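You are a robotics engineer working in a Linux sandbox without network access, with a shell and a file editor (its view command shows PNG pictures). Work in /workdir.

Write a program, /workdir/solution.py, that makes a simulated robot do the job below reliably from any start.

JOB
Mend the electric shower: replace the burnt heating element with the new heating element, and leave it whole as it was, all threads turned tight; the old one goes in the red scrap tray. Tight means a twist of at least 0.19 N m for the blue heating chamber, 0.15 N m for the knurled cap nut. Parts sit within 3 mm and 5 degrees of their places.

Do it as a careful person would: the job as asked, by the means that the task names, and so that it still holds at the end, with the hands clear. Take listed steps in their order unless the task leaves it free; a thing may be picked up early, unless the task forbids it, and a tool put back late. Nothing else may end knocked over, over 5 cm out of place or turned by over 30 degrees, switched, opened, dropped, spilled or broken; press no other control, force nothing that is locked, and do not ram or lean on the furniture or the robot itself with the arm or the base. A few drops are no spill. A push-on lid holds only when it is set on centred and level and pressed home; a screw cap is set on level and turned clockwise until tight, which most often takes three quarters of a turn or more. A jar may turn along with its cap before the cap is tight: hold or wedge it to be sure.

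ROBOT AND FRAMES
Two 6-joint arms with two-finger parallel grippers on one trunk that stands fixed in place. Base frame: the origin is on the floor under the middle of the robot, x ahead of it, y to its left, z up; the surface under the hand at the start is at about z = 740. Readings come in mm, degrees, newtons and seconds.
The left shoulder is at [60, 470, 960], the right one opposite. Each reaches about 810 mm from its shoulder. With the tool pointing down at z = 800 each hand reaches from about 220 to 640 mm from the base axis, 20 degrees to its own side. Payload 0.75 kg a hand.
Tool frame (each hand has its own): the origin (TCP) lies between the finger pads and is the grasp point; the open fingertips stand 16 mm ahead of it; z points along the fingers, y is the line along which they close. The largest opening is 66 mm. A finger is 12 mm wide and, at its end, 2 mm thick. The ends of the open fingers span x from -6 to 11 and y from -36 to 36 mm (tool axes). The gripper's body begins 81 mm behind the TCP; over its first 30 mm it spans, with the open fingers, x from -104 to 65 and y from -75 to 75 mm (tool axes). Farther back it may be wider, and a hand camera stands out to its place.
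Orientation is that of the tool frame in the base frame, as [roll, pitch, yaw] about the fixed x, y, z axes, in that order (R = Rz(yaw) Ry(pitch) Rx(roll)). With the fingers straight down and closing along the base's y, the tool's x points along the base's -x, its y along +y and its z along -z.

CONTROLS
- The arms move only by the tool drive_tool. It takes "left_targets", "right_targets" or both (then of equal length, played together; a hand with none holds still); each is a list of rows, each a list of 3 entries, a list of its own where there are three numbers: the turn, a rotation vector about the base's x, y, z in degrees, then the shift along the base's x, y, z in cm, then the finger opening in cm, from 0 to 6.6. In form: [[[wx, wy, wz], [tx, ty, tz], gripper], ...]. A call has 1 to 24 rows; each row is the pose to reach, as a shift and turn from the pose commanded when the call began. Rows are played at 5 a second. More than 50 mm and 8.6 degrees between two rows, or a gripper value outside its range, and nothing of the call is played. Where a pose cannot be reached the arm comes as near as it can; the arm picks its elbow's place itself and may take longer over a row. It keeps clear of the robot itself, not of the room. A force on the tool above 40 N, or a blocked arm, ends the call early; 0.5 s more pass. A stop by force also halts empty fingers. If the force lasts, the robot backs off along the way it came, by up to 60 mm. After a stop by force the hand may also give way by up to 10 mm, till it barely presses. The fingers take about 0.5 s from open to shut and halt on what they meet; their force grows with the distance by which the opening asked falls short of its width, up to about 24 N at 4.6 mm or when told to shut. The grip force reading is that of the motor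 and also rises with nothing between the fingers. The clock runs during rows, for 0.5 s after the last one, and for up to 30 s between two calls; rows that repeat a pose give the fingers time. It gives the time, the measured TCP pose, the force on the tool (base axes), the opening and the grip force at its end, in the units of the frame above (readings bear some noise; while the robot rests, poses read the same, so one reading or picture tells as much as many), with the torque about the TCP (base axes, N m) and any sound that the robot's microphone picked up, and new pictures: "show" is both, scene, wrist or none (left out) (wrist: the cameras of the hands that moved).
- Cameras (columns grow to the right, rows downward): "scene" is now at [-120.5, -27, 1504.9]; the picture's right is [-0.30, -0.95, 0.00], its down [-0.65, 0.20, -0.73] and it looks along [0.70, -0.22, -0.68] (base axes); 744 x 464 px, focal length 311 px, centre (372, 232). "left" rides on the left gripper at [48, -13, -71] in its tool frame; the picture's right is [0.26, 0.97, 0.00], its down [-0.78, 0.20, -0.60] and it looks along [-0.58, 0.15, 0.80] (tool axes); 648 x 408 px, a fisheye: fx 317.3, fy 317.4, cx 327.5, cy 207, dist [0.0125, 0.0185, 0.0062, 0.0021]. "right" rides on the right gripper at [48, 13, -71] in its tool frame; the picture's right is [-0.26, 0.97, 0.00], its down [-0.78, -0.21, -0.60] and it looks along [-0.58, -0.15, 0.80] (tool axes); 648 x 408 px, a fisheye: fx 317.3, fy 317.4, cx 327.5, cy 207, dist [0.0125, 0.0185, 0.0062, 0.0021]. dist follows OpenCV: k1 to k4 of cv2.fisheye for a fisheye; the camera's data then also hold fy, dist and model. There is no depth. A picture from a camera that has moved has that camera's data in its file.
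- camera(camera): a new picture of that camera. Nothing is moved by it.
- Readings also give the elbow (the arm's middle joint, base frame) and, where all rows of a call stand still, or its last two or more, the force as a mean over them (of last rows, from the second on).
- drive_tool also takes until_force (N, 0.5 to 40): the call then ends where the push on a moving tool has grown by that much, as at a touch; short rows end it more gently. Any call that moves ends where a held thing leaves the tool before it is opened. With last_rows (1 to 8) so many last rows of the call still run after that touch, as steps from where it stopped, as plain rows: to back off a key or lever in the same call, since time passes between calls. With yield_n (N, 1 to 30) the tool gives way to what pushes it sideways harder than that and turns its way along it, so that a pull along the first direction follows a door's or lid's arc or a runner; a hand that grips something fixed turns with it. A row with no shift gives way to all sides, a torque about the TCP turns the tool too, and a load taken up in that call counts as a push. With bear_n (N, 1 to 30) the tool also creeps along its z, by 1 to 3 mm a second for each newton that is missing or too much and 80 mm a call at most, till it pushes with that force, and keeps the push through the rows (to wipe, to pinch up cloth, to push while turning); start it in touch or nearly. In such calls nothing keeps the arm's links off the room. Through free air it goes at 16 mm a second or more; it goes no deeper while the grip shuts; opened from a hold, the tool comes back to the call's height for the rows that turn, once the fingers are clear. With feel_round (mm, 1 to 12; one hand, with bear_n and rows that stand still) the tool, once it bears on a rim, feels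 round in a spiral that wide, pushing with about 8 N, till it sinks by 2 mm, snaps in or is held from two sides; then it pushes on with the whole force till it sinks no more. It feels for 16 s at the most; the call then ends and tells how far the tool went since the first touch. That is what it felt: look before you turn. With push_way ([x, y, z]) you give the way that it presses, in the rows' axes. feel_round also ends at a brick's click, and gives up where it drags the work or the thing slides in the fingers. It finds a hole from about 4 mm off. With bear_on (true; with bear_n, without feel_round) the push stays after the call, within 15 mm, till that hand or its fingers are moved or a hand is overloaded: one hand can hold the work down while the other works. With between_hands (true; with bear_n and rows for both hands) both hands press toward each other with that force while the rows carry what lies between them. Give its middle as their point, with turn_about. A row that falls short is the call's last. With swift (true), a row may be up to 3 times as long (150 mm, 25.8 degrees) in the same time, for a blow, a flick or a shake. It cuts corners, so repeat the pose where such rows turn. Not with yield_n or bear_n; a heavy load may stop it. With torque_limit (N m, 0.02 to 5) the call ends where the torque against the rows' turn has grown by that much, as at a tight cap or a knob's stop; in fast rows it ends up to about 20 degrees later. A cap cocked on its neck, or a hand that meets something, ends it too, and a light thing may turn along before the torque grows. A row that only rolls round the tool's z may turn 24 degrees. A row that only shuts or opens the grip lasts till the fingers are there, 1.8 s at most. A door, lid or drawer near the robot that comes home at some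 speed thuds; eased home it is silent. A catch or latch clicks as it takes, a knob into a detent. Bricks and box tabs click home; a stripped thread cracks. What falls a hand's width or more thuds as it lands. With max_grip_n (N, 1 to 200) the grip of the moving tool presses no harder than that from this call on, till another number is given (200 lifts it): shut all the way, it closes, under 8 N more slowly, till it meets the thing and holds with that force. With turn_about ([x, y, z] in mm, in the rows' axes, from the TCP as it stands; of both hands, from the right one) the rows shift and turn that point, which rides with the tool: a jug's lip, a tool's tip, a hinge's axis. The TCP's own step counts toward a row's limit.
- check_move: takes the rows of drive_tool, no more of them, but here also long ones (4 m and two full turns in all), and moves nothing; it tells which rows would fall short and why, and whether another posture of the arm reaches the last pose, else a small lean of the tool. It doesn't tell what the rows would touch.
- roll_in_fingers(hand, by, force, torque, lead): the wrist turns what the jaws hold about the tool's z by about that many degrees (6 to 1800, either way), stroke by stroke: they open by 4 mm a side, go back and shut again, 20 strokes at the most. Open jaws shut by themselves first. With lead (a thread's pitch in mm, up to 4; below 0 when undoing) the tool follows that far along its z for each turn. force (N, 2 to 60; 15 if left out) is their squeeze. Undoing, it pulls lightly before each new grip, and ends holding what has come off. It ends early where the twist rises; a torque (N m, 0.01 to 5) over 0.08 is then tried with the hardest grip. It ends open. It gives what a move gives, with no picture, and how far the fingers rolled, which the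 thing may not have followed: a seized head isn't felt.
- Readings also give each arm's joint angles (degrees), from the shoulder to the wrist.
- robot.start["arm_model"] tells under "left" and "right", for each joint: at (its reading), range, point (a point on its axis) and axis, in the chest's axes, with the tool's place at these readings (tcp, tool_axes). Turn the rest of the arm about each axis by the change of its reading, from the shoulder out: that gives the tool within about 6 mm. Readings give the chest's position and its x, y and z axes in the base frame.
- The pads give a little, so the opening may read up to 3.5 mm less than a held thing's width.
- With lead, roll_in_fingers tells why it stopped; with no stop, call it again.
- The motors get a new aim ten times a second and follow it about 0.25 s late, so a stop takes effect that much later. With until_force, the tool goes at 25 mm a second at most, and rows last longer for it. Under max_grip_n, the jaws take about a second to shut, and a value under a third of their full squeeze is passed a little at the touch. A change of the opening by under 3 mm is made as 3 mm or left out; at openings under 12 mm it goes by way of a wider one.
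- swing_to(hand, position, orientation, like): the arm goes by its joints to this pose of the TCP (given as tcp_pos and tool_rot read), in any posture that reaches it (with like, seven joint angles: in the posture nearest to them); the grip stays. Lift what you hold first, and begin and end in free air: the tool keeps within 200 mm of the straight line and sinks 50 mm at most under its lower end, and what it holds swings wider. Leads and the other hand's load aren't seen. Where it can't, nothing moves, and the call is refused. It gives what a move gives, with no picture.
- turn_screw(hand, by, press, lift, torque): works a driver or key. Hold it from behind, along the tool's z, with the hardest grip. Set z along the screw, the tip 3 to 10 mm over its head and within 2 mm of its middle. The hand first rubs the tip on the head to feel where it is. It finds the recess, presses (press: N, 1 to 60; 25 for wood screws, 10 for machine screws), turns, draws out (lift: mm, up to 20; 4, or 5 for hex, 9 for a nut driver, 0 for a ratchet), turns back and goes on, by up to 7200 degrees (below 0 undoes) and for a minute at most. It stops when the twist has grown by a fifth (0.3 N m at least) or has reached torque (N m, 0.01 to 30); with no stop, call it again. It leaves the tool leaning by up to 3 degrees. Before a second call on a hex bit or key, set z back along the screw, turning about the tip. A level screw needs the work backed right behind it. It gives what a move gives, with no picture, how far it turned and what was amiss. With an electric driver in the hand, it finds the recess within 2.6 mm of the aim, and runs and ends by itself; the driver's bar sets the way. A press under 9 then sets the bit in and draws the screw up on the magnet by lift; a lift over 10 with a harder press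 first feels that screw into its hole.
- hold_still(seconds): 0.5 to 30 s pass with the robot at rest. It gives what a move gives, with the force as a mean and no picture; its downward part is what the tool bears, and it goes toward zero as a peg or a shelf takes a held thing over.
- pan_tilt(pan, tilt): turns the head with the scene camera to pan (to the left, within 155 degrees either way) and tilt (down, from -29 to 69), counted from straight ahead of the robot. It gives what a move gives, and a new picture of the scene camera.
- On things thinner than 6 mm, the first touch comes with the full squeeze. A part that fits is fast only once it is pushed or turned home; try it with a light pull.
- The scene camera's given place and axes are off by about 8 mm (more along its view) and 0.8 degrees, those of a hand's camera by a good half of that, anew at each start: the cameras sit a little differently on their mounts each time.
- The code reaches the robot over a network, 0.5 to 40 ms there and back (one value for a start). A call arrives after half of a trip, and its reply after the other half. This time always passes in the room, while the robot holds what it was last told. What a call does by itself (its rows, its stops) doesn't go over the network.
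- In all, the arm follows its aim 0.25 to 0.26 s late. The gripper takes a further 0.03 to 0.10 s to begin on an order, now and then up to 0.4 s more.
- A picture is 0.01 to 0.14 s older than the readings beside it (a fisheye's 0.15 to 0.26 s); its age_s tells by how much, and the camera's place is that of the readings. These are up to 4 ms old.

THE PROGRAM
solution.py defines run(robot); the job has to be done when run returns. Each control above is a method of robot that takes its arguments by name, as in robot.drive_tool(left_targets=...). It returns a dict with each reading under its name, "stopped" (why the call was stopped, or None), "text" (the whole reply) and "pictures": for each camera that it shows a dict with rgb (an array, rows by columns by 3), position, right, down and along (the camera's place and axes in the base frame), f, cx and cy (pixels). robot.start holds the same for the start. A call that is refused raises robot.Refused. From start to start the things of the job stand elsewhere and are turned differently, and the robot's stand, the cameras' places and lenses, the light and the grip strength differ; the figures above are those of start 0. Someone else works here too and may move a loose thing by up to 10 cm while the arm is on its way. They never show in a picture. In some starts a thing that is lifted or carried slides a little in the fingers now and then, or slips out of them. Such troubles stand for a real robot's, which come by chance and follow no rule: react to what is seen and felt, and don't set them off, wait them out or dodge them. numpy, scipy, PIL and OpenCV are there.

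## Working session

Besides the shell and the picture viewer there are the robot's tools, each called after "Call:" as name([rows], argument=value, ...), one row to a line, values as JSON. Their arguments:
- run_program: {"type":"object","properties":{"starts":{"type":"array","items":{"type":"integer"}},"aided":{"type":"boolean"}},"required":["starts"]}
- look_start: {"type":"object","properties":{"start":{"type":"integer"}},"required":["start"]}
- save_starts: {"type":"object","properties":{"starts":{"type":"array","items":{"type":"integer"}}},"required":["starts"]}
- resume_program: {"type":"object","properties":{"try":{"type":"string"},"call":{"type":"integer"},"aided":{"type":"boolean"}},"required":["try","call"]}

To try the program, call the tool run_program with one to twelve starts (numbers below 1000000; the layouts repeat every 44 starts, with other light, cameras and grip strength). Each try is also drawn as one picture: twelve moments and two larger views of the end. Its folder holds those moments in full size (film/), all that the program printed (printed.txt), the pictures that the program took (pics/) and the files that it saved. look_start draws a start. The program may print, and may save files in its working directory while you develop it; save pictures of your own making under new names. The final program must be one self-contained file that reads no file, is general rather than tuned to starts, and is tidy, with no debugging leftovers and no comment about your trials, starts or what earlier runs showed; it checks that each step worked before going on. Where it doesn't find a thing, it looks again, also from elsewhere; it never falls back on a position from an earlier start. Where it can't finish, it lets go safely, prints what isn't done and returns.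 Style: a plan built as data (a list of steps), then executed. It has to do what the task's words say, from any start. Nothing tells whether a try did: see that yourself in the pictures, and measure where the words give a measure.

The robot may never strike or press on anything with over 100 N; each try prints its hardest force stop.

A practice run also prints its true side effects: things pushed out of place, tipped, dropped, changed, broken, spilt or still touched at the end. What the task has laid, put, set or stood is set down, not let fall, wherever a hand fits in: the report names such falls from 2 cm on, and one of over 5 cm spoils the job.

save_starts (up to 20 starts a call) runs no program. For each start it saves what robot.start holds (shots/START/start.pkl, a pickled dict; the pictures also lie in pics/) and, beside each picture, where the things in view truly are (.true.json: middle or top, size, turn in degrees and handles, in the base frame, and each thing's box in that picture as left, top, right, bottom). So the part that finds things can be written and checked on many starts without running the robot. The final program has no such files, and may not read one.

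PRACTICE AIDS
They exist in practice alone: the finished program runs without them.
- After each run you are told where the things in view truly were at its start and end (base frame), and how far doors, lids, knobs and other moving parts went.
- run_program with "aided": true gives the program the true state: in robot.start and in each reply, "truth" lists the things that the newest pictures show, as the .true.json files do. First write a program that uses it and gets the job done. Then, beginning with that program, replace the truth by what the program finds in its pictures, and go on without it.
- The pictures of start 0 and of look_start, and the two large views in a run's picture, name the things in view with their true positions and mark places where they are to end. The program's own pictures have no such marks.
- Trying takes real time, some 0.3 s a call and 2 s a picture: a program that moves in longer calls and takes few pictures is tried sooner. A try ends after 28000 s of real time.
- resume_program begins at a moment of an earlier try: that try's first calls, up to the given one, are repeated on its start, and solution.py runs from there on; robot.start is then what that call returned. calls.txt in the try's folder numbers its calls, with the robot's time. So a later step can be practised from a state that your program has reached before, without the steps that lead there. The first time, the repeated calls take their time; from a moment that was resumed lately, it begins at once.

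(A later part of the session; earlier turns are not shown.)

Call:
run_program(starts=[1,2,3,4,5,6,7,8,9,10,11,12])

```text
start 1: the program ran to its end; ended at 225 s after 128 calls; force stops 0; side effects: none; picture: runs/041_start1/film.png
truly, at the start (base frame, mm): grey spray plate middle [425.0, 45.0, 840.0], turned -90.0 degrees; new heating element middle [270.0, 22.0, 749.0], turned -171.0 degrees; knurled cap nut middle [425.0, 45.0, 868.0], turned -90.0 degrees; scrap top [354.0, -153.0, 744.0], turned -36.0 degrees; red scrap tray middle [354.0, -153.0, 752.0], turned -36.0 degrees; notched timber block middle [310.0, -400.0, 765.0], turned -86.0 degrees
truly, at the end (base frame, mm): grey spray plate middle [466.0, 261.0, 758.0], turned 30.0 degrees; new heating element middle [270.0, 22.0, 749.0], turned -171.0 degrees; blue heating chamber middle [425.0, 45.0, 828.0], turned -90.0 degrees; knurled cap nut middle [383.0, 175.0, 750.0], turned -137.0 degrees; scrap top [354.0, -153.0, 744.0], turned -36.0 degrees; notched timber block middle [310.0, -400.0, 765.0], turned -86.0 degrees; leaflet middle [679.0, -6.0, 873.0], turned -76.0 degrees; punched steel stud middle [465.0, -440.0, 757.0], turned -3.0 degrees; yellow conduit middle [394.0, -635.0, 762.0], turned -90.0 degrees; head track middle [310.0, -660.0, 755.0], turned -92.0 degrees; red grommet middle [480.0, -360.0, 749.0], turned -90.0 degrees; red scrap tray middle [354.0, -153.0, 752.0], turned -36.0 degrees
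trouble INJECT [  4.   8. 139.]
trouble (take off the spray plate): the spray plate slipped from the fingers

start 2: the program ran to its end; ended at 2312 s after 1128 calls; force stops 0; side effects: none; picture: runs/041_start2/film.png
truly, at the start (base frame, mm): grey spray plate middle [475.0, 195.0, 840.0], turned -90.0 degrees; new heating element middle [409.0, 80.0, 749.0], turned -47.0 degrees; knurled cap nut middle [475.0, 195.0, 868.0], turned -90.0 degrees; scrap top [391.0, -78.0, 744.0], turned -67.0 degrees; red scrap tray middle [391.0, -78.0, 752.0], turned -67.0 degrees; notched timber block middle [360.0, -250.0, 765.0], turned -86.0 degrees; red grommet middle [530.0, -210.0, 749.0], turned -90.0 degrees
truly, at the end (base frame, mm): grey spray plate middle [522.0, 43.0, 758.0], turned 140.0 degrees; new heating element middle [409.0, 80.0, 749.0], turned -47.0 degrees; blue heating chamber middle [475.0, 195.0, 828.0], turned -90.0 degrees; knurled cap nut middle [512.0, 328.0, 750.0], turned -39.0 degrees; scrap top [391.0, -78.0, 744.0], turned -67.0 degrees; head track middle [360.0, -510.0, 755.0], turned -92.0 degrees; yellow conduit middle [444.0, -485.0, 762.0], turned -90.0 degrees; notched timber block middle [360.0, -250.0, 765.0], turned -86.0 degrees; punched steel stud middle [515.0, -290.0, 757.0], turned -3.0 degrees
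trouble INJECT [  5. -19. 140.]
trouble (take off the spray plate): the spray plate slipped from the fingers
trouble (take off the spray plate): the spray plate is nowhere to be seen
trouble (take off the spray plate): the spray plate is nowhere to be seen
trouble (take off the spray plate): the spray plate is nowhere to be seen
trouble (take off the spray plate): the spray plate is nowhere to be seen
trouble (take off the spray plate): the spray plate is nowhere to be seen
trouble (take off the spray plate): the spray plate is nowhere to be seen
trouble (take off the spray plate): the spray plate is nowhere to be seen
not done: take off the spray plate; take off the heating chamber; see how the burnt element sits; put the burn

start 3: the program ran to its end; ended at 1954 s after 955 calls; force stops 0; side effects: sh plate on the floor; picture: runs/041_start3/film.png
truly, at the start (base frame, mm): grey spray plate middle [475.0, 95.0, 840.0], turned -90.0 degrees; new heating element middle [379.0, -27.0, 749.0], turned -177.0 degrees; knurled cap nut middle [475.0, 95.0, 868.0], turned -90.0 degrees; scrap top [482.0, -68.0, 744.0], turned -105.0 degrees; red scrap tray middle [482.0, -68.0, 752.0], turned -105.0 degrees; notched timber block middle [360.0, -350.0, 765.0], turned -86.0 degrees
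truly, at the end (base frame, mm): grey spray plate middle [148.0, 377.0, 18.0], turned -14.0 degrees; new heating element middle [379.0, -27.0, 749.0], turned -177.0 degrees; blue heating chamber middle [475.0, 95.0, 828.0], turned -90.0 degrees; knurled cap nut middle [344.0, 40.0, 750.0], turned -157.0 degrees; scrap top [482.0, -68.0, 744.0], turned -105.0 degrees; notched timber block middle [360.0, -350.0, 765.0], turned -86.0 degrees; head track middle [360.0, -610.0, 755.0], turned -92.0 degrees; yellow conduit middle [444.0, -585.0, 762.0], turned -90.0 degrees; punched steel stud middle [515.0, -390.0, 757.0], turned -3.0 degrees; red grommet middle [530.0, -310.0, 749.0], turned -90.0 degrees
trouble INJECT [-56.  -1. 140.]
trouble (take off the spray plate): the spray plate slipped from the fingers
trouble (take off the spray plate): the spray plate is nowhere to be seen
trouble (take off the spray plate): the spray plate is nowhere to be seen
trouble (take off the spray plate): the spray plate is nowhere to be seen
trouble (take off the spray plate): the spray plate is nowhere to be seen
trouble (take off the spray plate): the spray plate is nowhere to be seen
trouble (take off the spray plate): the spray plate is nowhere to be seen
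trouble (take off the spray plate): the spray plate is nowhere to be seen
not done: take off the spray plate; take off the heating chamber; see how the burnt element sits; put the burn

start 4: the program ran to its end; ended at 2177 s after 1114 calls; force stops 0; side effects: none; picture: runs/041_start4/film.png
truly, at the start (base frame, mm): grey spray plate middle [425.0, 145.0, 840.0], turned -90.0 degrees; new heating element middle [314.0, 136.0, 749.0], turned 166.0 degrees; knurled cap nut middle [425.0, 145.0, 868.0], turned -90.0 degrees; scrap top [356.0, -16.0, 744.0], turned 148.0 degrees; red scrap tray middle [356.0, -16.0, 752.0], turned 148.0 degrees; notched timber block middle [310.0, -300.0, 765.0], turned -86.0 degrees; red grommet middle [480.0, -260.0, 749.0], turned -90.0 degrees
truly, at the end (base frame, mm): grey spray plate middle [440.0, -88.0, 758.0], turned 83.0 degrees; new heating element middle [314.0, 136.0, 749.0], turned 166.0 degrees; blue heating chamber middle [425.0, 145.0, 828.0], turned -90.0 degrees; knurled cap nut middle [448.0, 285.0, 750.0], turned -63.0 degrees; scrap top [356.0, -16.0, 744.0], turned 148.0 degrees; head track middle [310.0, -560.0, 755.0], turned -92.0 degrees; yellow conduit middle [394.0, -535.0, 762.0], turned -90.0 degrees; notched timber block middle [310.0, -300.0, 765.0], turned -86.0 degrees; punched steel stud middle [465.0, -340.0, 757.0], turned -3.0 degrees; red grommet middle [480.0, -260.0, 749.0], turned -90.0 degrees
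trouble INJECT [ 29.  -6. 139.]
trouble (take off the spray plate): the spray plate slipped from the fingers
trouble (take off the spray plate): the spray plate is nowhere to be seen
trouble (take off the spray plate): the spray plate is nowhere to be seen
trouble (take off the spray plate): the spray plate is nowhere to be seen
trouble (take off the spray plate): the spray plate is nowhere to be seen
trouble (take off the spray plate): the spray plate is nowhere to be seen
trouble (take off the spray plate): the spray plate is nowhere to be seen
trouble (take off the spray plate): the spray plate is nowhere to be seen
not done: take off the spray plate; take off the heating chamber; see how the burnt element sits; put the burn

start 5: the program ran to its end; ended at 220 s after 123 calls; force stops 0; side effects: none; picture: runs/041_start5/film.png
truly, at the start (base frame, mm): grey spray plate middle [425.0, 45.0, 840.0], turned -90.0 degrees; new heating element middle [314.0, 60.0, 749.0], turned -102.0 degrees; knurled cap nut middle [425.0, 45.0, 868.0], turned -90.0 degrees; scrap top [371.0, -178.0, 744.0], turned -37.0 degrees; red scrap tray middle [371.0, -178.0, 752.0], turned -37.0 degrees; leaflet middle [604.0, -72.0, 873.0], turned -88.0 degrees; notched timber block middle [310.0, -400.0, 765.0], turned -86.0 degrees; red grommet middle [480.0, -360.0, 749.0], turned -90.0 degrees; punched steel stud middle [465.0, -440.0, 757.0], turned -3.0 degrees
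truly, at the end (base frame, mm): grey spray plate middle [528.0, 255.0, 758.0], turned 49.0 degrees; new heating element middle [314.0, 60.0, 749.0], turned -102.0 degrees; blue heating chamber middle [425.0, 45.0, 828.0], turned -90.0 degrees; knurled cap nut middle [430.0, 186.0, 750.0], turned -77.0 degrees; scrap top [371.0, -178.0, 744.0], turned -37.0 degrees; notched timber block middle [310.0, -400.0, 765.0], turned -86.0 degrees; leaflet middle [604.0, -72.0, 873.0], turned -88.0 degrees; punched steel stud middle [465.0, -440.0, 757.0], turned -3.0 degrees; yellow conduit middle [394.0, -635.0, 762.0], turned -90.0 degrees; head track middle [310.0, -660.0, 755.0], turned -92.0 degrees; red grommet middle [480.0, -360.0, 749.0], turned -90.0 degrees; red scrap tray middle [371.0, -178.0, 752.0], turned -37.0 degrees
trouble INJECT [-21. -40. 141.]
trouble (take off the spray plate): the spray plate slipped from the fingers

start 6: the program ran to its end; ended at 2514 s after 1147 calls; force stops 0; side effects: none; picture: runs/041_start6/film.png
truly, at the start (base frame, mm): grey spray plate middle [269.0, 262.0, 840.0], turned -45.0 degrees; new heating element middle [275.0, 45.0, 749.0], turned -46.0 degrees; knurled cap nut middle [269.0, 262.0, 868.0], turned -45.0 degrees; scrap top [402.0, 97.0, 744.0], turned -3.0 degrees; leaflet middle [476.0, 413.0, 873.0], turned -53.0 degrees; head track middle [686.0, -318.0, 755.0], turned -47.0 degrees; notched timber block middle [502.0, -134.0, 765.0], turned -41.0 degrees; red scrap tray middle [402.0, 97.0, 752.0], turned -3.0 degrees
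truly, at the end (base frame, mm): grey spray plate middle [237.0, 137.0, 759.0], turned -97.0 degrees; new heating element middle [275.0, 45.0, 749.0], turned -46.0 degrees; blue heating chamber middle [269.0, 262.0, 828.0], turned -45.0 degrees; knurled cap nut middle [304.0, 112.0, 750.0], turned -28.0 degrees; scrap top [402.0, 97.0, 744.0], turned -3.0 degrees; leaflet middle [476.0, 413.0, 873.0], turned -53.0 degrees
trouble INJECT [-16. -18. 138.]
trouble (take off the spray plate): the spray plate slipped from the fingers
trouble (take off the spray plate): the spray plate is nowhere to be seen
trouble (take off the spray plate): the spray plate is nowhere to be seen
trouble (take off the spray plate): the spray plate is nowhere to be seen
trouble (take off the spray plate): the spray plate is nowhere to be seen
trouble (take off the spray plate): the spray plate is nowhere to be seen
trouble (take off the spray plate): the spray plate is nowhere to be seen
trouble (take off the spray plate): the spray plate is nowhere to be seen
not done: take off the spray plate; take off the heating chamber; see how the burnt element sits; put the burn

start 7: the program ran to its end; ended at 253 s after 141 calls; force stops 0; side effects: none; picture: runs/041_start7/film.png
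truly, at the start (base frame, mm): grey spray plate middle [425.0, 95.0, 840.0], turned -90.0 degrees; new heating element middle [399.0, -5.0, 749.0], turned -67.0 degrees; knurled cap nut middle [425.0, 95.0, 868.0], turned -90.0 degrees; scrap top [318.0, -164.0, 744.0], turned -75.0 degrees; red scrap tray middle [318.0, -164.0, 752.0], turned -75.0 degrees; notched timber block middle [310.0, -350.0, 765.0], turned -86.0 degrees
truly, at the end (base frame, mm): grey spray plate middle [344.0, 278.0, 758.0], turned 150.0 degrees; new heating element middle [399.0, -6.0, 749.0], turned -68.0 degrees; blue heating chamber middle [425.0, 95.0, 828.0], turned -90.0 degrees; knurled cap nut middle [453.0, 230.0, 750.0], turned -98.0 degrees; scrap top [318.0, -164.0, 744.0], turned -75.0 degrees; notched timber block middle [310.0, -350.0, 765.0], turned -86.0 degrees; yellow conduit middle [394.0, -585.0, 762.0], turned -90.0 degrees; head track middle [310.0, -610.0, 755.0], turned -92.0 degrees; leaflet middle [678.0, 151.0, 873.0], turned -94.0 degrees; punched steel stud middle [465.0, -390.0, 757.0], turned -3.0 degrees; red grommet middle [480.0, -310.0, 749.0], turned -90.0 degrees
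trouble INJECT [ 23. -16. 139.]
trouble (take off the spray plate): the spray plate slipped from the fingers

start 8: the program ran to its end; ended at 256 s after 143 calls; force stops 0; side effects: none; picture: runs/041_start8/film.png
truly, at the start (base frame, mm): grey spray plate middle [475.0, 95.0, 840.0], turned -90.0 degrees; new heating element middle [391.0, -10.0, 749.0], turned -145.0 degrees; knurled cap nut middle [475.0, 95.0, 868.0], turned -90.0 degrees; scrap top [471.0, -122.0, 744.0], turned 164.0 degrees; red scrap tray middle [471.0, -122.0, 752.0], turned 164.0 degrees; notched timber block middle [360.0, -350.0, 765.0], turned -86.0 degrees; red grommet middle [530.0, -310.0, 749.0], turned -90.0 degrees; punched steel stud middle [515.0, -390.0, 757.0], turned -3.0 degrees
truly, at the end (base frame, mm): grey spray plate middle [474.0, 268.0, 758.0], turned -9.0 degrees; new heating element middle [391.0, -10.0, 749.0], turned -145.0 degrees; blue heating chamber middle [475.0, 95.0, 828.0], turned -90.0 degrees; knurled cap nut middle [341.0, 127.0, 750.0], turned -107.0 degrees; scrap top [471.0, -122.0, 744.0], turned 164.0 degrees; notched timber block middle [360.0, -350.0, 765.0], turned -86.0 degrees; leaflet middle [776.0, 79.0, 873.0], turned -87.0 degrees; head track middle [360.0, -610.0, 755.0], turned -92.0 degrees; yellow conduit middle [444.0, -585.0, 762.0], turned -90.0 degrees; punched steel stud middle [515.0, -390.0, 757.0], turned -3.0 degrees; red scrap tray middle [471.0, -122.0, 752.0], turned 164.0 degrees; red grommet middle [530.0, -310.0, 749.0], turned -90.0 degrees
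trouble INJECT [  8.  12. 140.]
trouble (take off the spray plate): the spray plate slipped from the fingers

start 9: the program ran to its end; ended at 234 s after 138 calls; force stops 0; side effects: none; picture: runs/041_start9/film.png
truly, at the start (base frame, mm): grey spray plate middle [425.0, 45.0, 840.0], turned -90.0 degrees; new heating element middle [559.0, -58.0, 749.0], turned 16.0 degrees; knurled cap nut middle [425.0, 45.0, 868.0], turned -90.0 degrees; scrap top [368.0, -206.0, 744.0], turned -64.0 degrees; red scrap tray middle [368.0, -206.0, 752.0], turned -64.0 degrees; notched timber block middle [310.0, -400.0, 765.0], turned -86.0 degrees; red grommet middle [480.0, -360.0, 749.0], turned -90.0 degrees; punched steel stud middle [465.0, -440.0, 757.0], turned -3.0 degrees; leaflet middle [713.0, -39.0, 873.0], turned -86.0 degrees
truly, at the end (base frame, mm): grey spray plate middle [567.0, 255.0, 758.0], turned -51.0 degrees; new heating element middle [559.0, -58.0, 749.0], turned 16.0 degrees; blue heating chamber middle [425.0, 45.0, 828.0], turned -90.0 degrees; knurled cap nut middle [431.0, 184.0, 750.0], turned -75.0 degrees; scrap top [368.0, -206.0, 744.0], turned -64.0 degrees; leaflet middle [713.0, -39.0, 873.0], turned -86.0 degrees; notched timber block middle [310.0, -400.0, 765.0], turned -86.0 degrees; punched steel stud middle [465.0, -440.0, 757.0], turned -3.0 degrees; yellow conduit middle [394.0, -635.0, 762.0], turned -90.0 degrees; head track middle [310.0, -660.0, 755.0], turned -92.0 degrees; red grommet middle [480.0, -360.0, 749.0], turned -90.0 degrees; red scrap tray middle [368.0, -206.0, 752.0], turned -64.0 degrees
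trouble INJECT [ 10.   0. 140.]
trouble (take off the spray plate): the spray plate slipped from the fingers

start 10: the program ran to its end; ended at 256 s after 142 calls; force stops 0; side effects: none; picture: runs/041_start10/film.png
truly, at the start (base frame, mm): grey spray plate middle [425.0, 45.0, 840.0], turned -90.0 degrees; new heating element middle [281.0, -100.0, 749.0], turned -26.0 degrees; knurled cap nut middle [425.0, 45.0, 868.0], turned -90.0 degrees; scrap top [491.0, -95.0, 744.0], turned -88.0 degrees; red scrap tray middle [491.0, -95.0, 752.0], turned -88.0 degrees; notched timber block middle [310.0, -400.0, 765.0], turned -86.0 degrees
truly, at the end (base frame, mm): grey spray plate middle [544.0, 221.0, 758.0], turned -89.0 degrees; new heating element middle [281.0, -100.0, 749.0], turned -26.0 degrees; blue heating chamber middle [425.0, 45.0, 828.0], turned -90.0 degrees; knurled cap nut middle [421.0, 182.0, 750.0], turned -70.0 degrees; scrap top [491.0, -95.0, 744.0], turned -88.0 degrees; leaflet middle [695.0, -60.0, 873.0], turned -97.0 degrees; notched timber block middle [310.0, -400.0, 765.0], turned -86.0 degrees; red scrap tray middle [491.0, -95.0, 752.0], turned -88.0 degrees; punched steel stud middle [465.0, -440.0, 757.0], turned -3.0 degrees; yellow conduit middle [394.0, -635.0, 762.0], turned -90.0 degrees; head track middle [310.0, -660.0, 755.0], turned -92.0 degrees; red grommet middle [480.0, -360.0, 749.0], turned -90.0 degrees
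trouble INJECT [ 20.  -0. 140.]
trouble (take off the spray plate): the spray plate slipped from the fingers

start 11: the program ran to its end; ended at 2456 s after 1158 calls; force stops 0; side effects: none; picture: runs/041_start11/film.png
truly, at the start (base frame, mm): grey spray plate middle [425.0, 45.0, 840.0], turned -90.0 degrees; new heating element middle [278.0, -11.0, 749.0], turned 101.0 degrees; knurled cap nut middle [425.0, 45.0, 868.0], turned -90.0 degrees; scrap top [362.0, -141.0, 744.0], turned -18.0 degrees; red scrap tray middle [362.0, -141.0, 752.0], turned -18.0 degrees; notched timber block middle [310.0, -400.0, 765.0], turned -86.0 degrees; red grommet middle [480.0, -360.0, 749.0], turned -90.0 degrees; punched steel stud middle [465.0, -440.0, 757.0], turned -3.0 degrees; leaflet middle [667.0, 67.0, 873.0], turned -75.0 degrees
truly, at the end (base frame, mm): grey spray plate middle [397.0, 215.0, 761.0], turned 72.0 degrees; new heating element middle [278.0, -11.0, 749.0], turned 101.0 degrees; blue heating chamber middle [425.0, 45.0, 828.0], turned -90.0 degrees; scrap top [362.0, -141.0, 744.0], turned -18.0 degrees; notched timber block middle [310.0, -400.0, 765.0], turned -86.0 degrees; punched steel stud middle [465.0, -440.0, 757.0], turned -3.0 degrees; yellow conduit middle [394.0, -635.0, 762.0], turned -90.0 degrees; head track middle [310.0, -660.0, 755.0], turned -92.0 degrees; red grommet middle [480.0, -360.0, 749.0], turned -90.0 degrees
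trouble INJECT [ 26.   6. 138.]
trouble (take off the spray plate): the spray plate slipped from the fingers
trouble (take off the spray plate): the spray plate is nowhere to be seen
trouble (take off the spray plate): the spray plate is nowhere to be seen
trouble (take off the spray plate): the spray plate is nowhere to be seen
trouble (take off the spray plate): the spray plate is nowhere to be seen
trouble (take off the spray plate): the spray plate is nowhere to be seen
trouble (take off the spray plate): the spray plate is nowhere to be seen
trouble (take off the spray plate): the spray plate is nowhere to be seen
not done: take off the spray plate; take off the heating chamber; see how the burnt element sits; put the burn

start 12: the program ran to its end; ended at 254 s after 145 calls; force stops 0; side effects: none; picture: runs/041_start12/film.png
truly, at the start (base frame, mm): grey spray plate middle [475.0, 95.0, 840.0], turned -90.0 degrees; new heating element middle [316.0, -132.0, 749.0], turned -36.0 degrees; knurled cap nut middle [475.0, 95.0, 868.0], turned -90.0 degrees; scrap top [453.0, -104.0, 744.0], turned 27.0 degrees; red scrap tray middle [453.0, -104.0, 752.0], turned 27.0 degrees; notched timber block middle [360.0, -350.0, 765.0], turned -86.0 degrees
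truly, at the end (base frame, mm): grey spray plate middle [453.0, 268.0, 758.0], turned -171.0 degrees; new heating element middle [316.0, -132.0, 749.0], turned -36.0 degrees; blue heating chamber middle [475.0, 95.0, 828.0], turned -90.0 degrees; knurled cap nut middle [340.0, 69.0, 750.0], turned -84.0 degrees; scrap top [453.0, -104.0, 744.0], turned 27.0 degrees; notched timber block middle [360.0, -350.0, 765.0], turned -86.0 degrees; head track middle [360.0, -610.0, 755.0], turned -92.0 degrees; yellow conduit middle [444.0, -585.0, 762.0], turned -90.0 degrees; punched steel stud middle [515.0, -390.0, 757.0], turned -3.0 degrees; leaflet middle [735.0, 11.0, 873.0], turned -100.0 degrees; red grommet middle [530.0, -310.0, 749.0], turned -90.0 degrees; red scrap tray middle [453.0, -104.0, 752.0], turned 27.0 degrees
trouble INJECT [ 16.  -9. 140.]
trouble (take off the spray plate): the spray plate slipped from the fingers
```

```bash
cd /workdir && for s in 2 4 6 11; do echo "-- $s"; grep -A9 "slipped from" runs/041_start$s/log.txt | cut -c1-170 | head -10; done; for s in 1 5 7 8 9 10 12; do echo "-- $s"; sed -n '/slipped from/,$p' runs/041_start$s/log.txt | grep -E "sight spray|choose|set down" | cut -c1-130 | head -5; done
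```

```text
-- 2
trouble (take off the spray plate): the spray plate slipped from the fingers
   [v012]
tray 0.9 [402. -74.] 20.0
patches [(array([550.,  48.]), 1.67, array([0.08, 0.08, 0.09])), (array([698., 838.]), 5.02, array([ 0.  , -0.04, -0.09]))]
   [v013]
   [v014]
   [v015]
tray 0.9 [402. -74.] 20.0
patches [(array([550.,  48.]), 1.66, array([0.08, 0.08, 0.08])), (array([696., 838.]), 5.02, array([-0.  , -0.04, -0.09]))]
   [v016]
-- 4
trouble (take off the spray plate): the spray plate slipped from the fingers
   [v012]
tray 0.83 [350. -14.] 59.99999999999999
patches [(array([476., -94.]), 1.3, array([0.09, 0.08, 0.07])), (array([702., 838.]), 5.2, array([-0.25, -0.31, -0.38]))]
   [v013]
   [v014]
   [v015]
tray 0.83 [350. -14.] 59.99999999999999
patches [(array([476., -94.]), 1.31, array([0.09, 0.08, 0.07])), (array([700., 838.]), 5.22, array([-0.27, -0.33, -0.4 ]))]
   [v016]
-- 6
trouble (take off the spray plate): the spray plate slipped from the fingers
   [v012]
tray 0.87 [410.  98.] 85.0
patches [(array([266., 132.]), 0.97, array([ 0.  , -0.01, -0.02])), (array([710., 838.]), 5.33, array([-0.37, -0.41, -0.47]))]
   [v013]
   [v014]
   [v015]
tray 0.87 [408.  98.] 85.0
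patches [(array([266., 132.]), 0.97, array([ 0.  , -0.01, -0.02])), (array([704., 786.]), 6.44, array([-0.78, -0.83, -0.9 ]))]
   [v016]
-- 11
trouble (take off the spray plate): the spray plate slipped from the fingers
   [v012]
tray 0.89 [ 358. -146.] 70.0
patches [(array([428., 226.]), 1.4, array([ 0.01, -0.01, -0.03])), (array([782., 838.]), 4.93, array([ 0.02, -0.01, -0.05]))]
   [v013]
   [v014]
   [v015]
tray 0.89 [ 358. -146.] 70.0
patches [(array([428., 226.]), 1.4, array([ 0.01, -0.  , -0.02])), (array([778., 838.]), 6.66, array([-0.95, -0.98, -1.03]))]
   [v016]
-- 1
   sight spray plate p[433.7   39.13 845.52] z[0.18 0.89 0.43] yaw-9.0
   choose spray plate 26.3 ('left', 0, 'p[439.44  72.68 870.1 ] z[-0.02 -0.51 -0.86] yaw70.2', 62)
   sight spray plate p[433.68  39.45 846.09] z[0.18 0.89 0.42] yaw-9.0
   sight spray plate p[480.87 253.22 773.29] z[-0.01 -0.02  1.  ] yaw119.6
   set down [487.37 254.01 780.07] True t=221.9 left p[487.71 253.36 780.29] tilt[-31.91  -8.58] F[-4.3  1.5  5.9] T[ 0.01  0.28 -
-- 5
   sight spray plate p[414.02  24.39 822.62] z[-0.34 -0.66  0.67] yaw-8.2
   sight spray plate p[413.97  24.27 822.65] z[-0.34 -0.66  0.67] yaw-8.2
   choose spray plate 30.8 ('left', 0, 'p[400.09  -0.09 855.68] z[ 0.14 -0.06 -0.99] yaw70.9', 62)
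   sight spray plate p[413.86  24.59 822.23] z[-0.34 -0.66  0.67] yaw-8.2
   sight spray plate p[528.03 263.91 769.24] z[-0.  0.  1.] yaw140.3
-- 7
   sight spray plate p[413.9   -0.57 784.83] z[ 0.   -0.71  0.7 ] yaw6.0
   choose spray plate 38.6 ('left', 0, 'p[412.97 -25.07 819.32] z[ 0.12 -0.25 -0.96] yaw94.4', 62)
   sight spray plate p[422.8   -0.07 782.61] z[-0.01 -0.71  0.7 ] yaw4.5
   set down [353.87 279.39 780.78] False t=226.9 left p[353.38 279.43 781.09] tilt[-43.05 -24.38] F[-5.2  3.4 11.8] T[ 0.07 -0.06 
   sight spray plate p[346.79 275.97 739.97] z[ 0. -0.  1.] yaw-60.0
-- 8
   sight spray plate p[472.59  89.54 844.55] z[0.53 0.72 0.44] yaw-22.8
   choose spray plate 14.5 ('left', 0, 'p[493.92 118.52 868.87] z[-0.4  -0.56 -0.72] yaw51.9', 62)
   sight spray plate p[472.68  89.92 844.93] z[0.53 0.72 0.44] yaw-22.9
   sight spray plate p[466.88 263.55 773.28] z[-0.   -0.01  1.  ] yaw79.7
   set down [472.33 260.29 783.5 ] True t=252.8 left p[475.18 257.96 783.55] tilt[-14.29  12.06] F[-0.2 -0.3 12.6] T[0.1  0.24 0.0
-- 9
   sight spray plate p[431.27  49.83 844.18] z[0.88 0.05 0.47] yaw-5.6
   choose spray plate 40.7 ('left', 0, 'p[464.4   52.1  870.43] z[-0.03 -0.06 -1.  ] yaw-179.0', 62)
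   sight spray plate p[431.28  49.93 844.52] z[0.88 0.05 0.48] yaw-5.6
   set down [557.91 258.89 781.9 ] False t=214.5 left p[561.42 257.04 781.08] tilt[38.75 31.48] F[-2.9  2.2  9.4] T[0.23 0.16 0.1 
   sight spray plate p[568.02 261.34 740.04] z[0. 0. 1.] yaw39.6
-- 10
   sight spray plate p[446.75  34.61 832.29] z[0.44 0.37 0.82] yaw6.4
   sight spray plate p[446.73  34.6  832.31] z[0.44 0.37 0.82] yaw6.4
   choose spray plate 23.6 ('left', 0, 'p[464.46  49.95 867.47] z[-0.15 -0.24 -0.96] yaw-153.0', 62)
   sight spray plate p[447.18  34.6  832.46] z[0.44 0.37 0.82] yaw6.4
   sight spray plate p[528.21 202.49 771.08] z[-0.    0.02  1.  ] yaw1.1
-- 12
   sight spray plate p[467.79  22.74 787.64] z[-0.12 -0.79  0.6 ] yaw-18.5
   choose spray plate 41.9 ('left', 0, 'p[461.59  -5.5  818.54] z[ 0.19 -0.14 -0.97] yaw88.3', 62)
   sight spray plate p[470.52  27.95 786.8 ] z[-0.11 -0.79  0.61] yaw-17.5
   set down [461.65 280.74 781.49] False t=230.2 left p[462.34 279.93 780.37] tilt[-38.07 -32.06] F[-5.3  2.3 10. ] T[ 0.09 -0.15 
   sight spray plate p[456.84 272.69 739.47] z[0. 0. 1.] yaw-80.3
```

```bash
cd /workdir && ls && wc -l src/* && cat final.py mk.sh
```

```text
e1.py
e2.py
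e3.py
e4.py
e5.py
e6.py
e7.py
ed.py
ex2.py
ex3.py
feat.pkl
final.py
h10129.py
h8101.py
inj.py
inj2.py
lg.sh
m.png
m0.png
m1.png
m2.png
meas.pkl
mk.sh
o1.txt
o2.txt
old
pics
pp.py
runs
shots
sights.pkl
solution.py
src
start0
t1.py
t10.py
t11.py
t12.py
t13.py
t14.py
t15.py
t16.py
t17.py
t18.py
t19.py
t2.py
t20.py
t21.py
t22.py
t23.py
t24.py
t25.py
t26.py
t26h.py
t27.py
t28.py
t29.py
t3.py
t30.py
t31.py
t32.py
t33.py
t34.py
t35.py
t36.py
t40.py
t41.py
t42.py
t43.py
t44.py
t45.py
t5.py
t6.py
t7.py
t8.py
t9.py
t_scene.py
tools.py
tr.sh
   160 src/a_geom.py
   313 src/b_arm.py
    84 src/c_plate.py
   151 src/d_shapes.py
    81 src/dbg.py
   230 src/e_bench.py
   239 src/f_parts.py
   478 src/g_hands.py
   393 src/h_job.py
  2129 total
import glob,re,ast,builtins
text=''.join(open(f).read() for f in sorted(glob.glob('src/[a-z]_*.py')))
text='\n'.join(l.rstrip() for l in text.split('\n') if not l.endswith('# DEBUG'))
text=re.sub(r'\n{4,}','\n\n\n',text).rstrip()+'\n'
open('solution.py','w').write(text)
tree=ast.parse(text)
defined=set(); used={}
for n in ast.walk(tree):
    if isinstance(n,(ast.FunctionDef,ast.ClassDef)): defined.add(n.name)
    elif isinstance(n,ast.alias): defined.add(n.asname or n.name)
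    elif isinstance(n,ast.Name):
        if isinstance(n.ctx,ast.Store): defined.add(n.id)
        else: used[n.id]=1
    elif isinstance(n,ast.Attribute):
        if isinstance(n.ctx,ast.Store): defined.add(n.attr)
        else: used[n.attr]=1
    elif isinstance(n,ast.arg): defined.add(n.arg)
    elif isinstance(n,ast.ExceptHandler) and n.name: defined.add(n.name)
print('unused',sorted(defined-set(used)))
names={n.id for n in ast.walk(tree) if isinstance(n,ast.Name) and isinstance(n.ctx,ast.Load)}
print('undefined',sorted(names-defined-set(dir(builtins))))
for f in ast.walk(tree):
    if isinstance(f,ast.FunctionDef):
        st={n.id for n in ast.walk(f) if isinstance(n,ast.Name) and isinstance(n.ctx,ast.Store)}|{a.arg for a in f.args.args}
        ld={n.id for n in ast.walk(f) if isinstance(n,ast.Name) and isinstance(n.ctx,ast.Load)}
        if st-ld-{'_','self'}: print('  local unused in',f.name,st-ld-{'_','self'})
L=text.split('\n'); print(len(L),'lines; over 120:',sum(len(l)>120 for l in L),'longest',max(map(len,L)))
#!/bin/bash
# mk.sh [state file to resume from]
cat src/[a-z]_*.py src/dbg.py > solution.py
[ -n "$1" ] && echo "RESUME = '/workdir/$1'" >> solution.py
python3 -c "import ast;ast.parse(open('solution.py').read())"
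```

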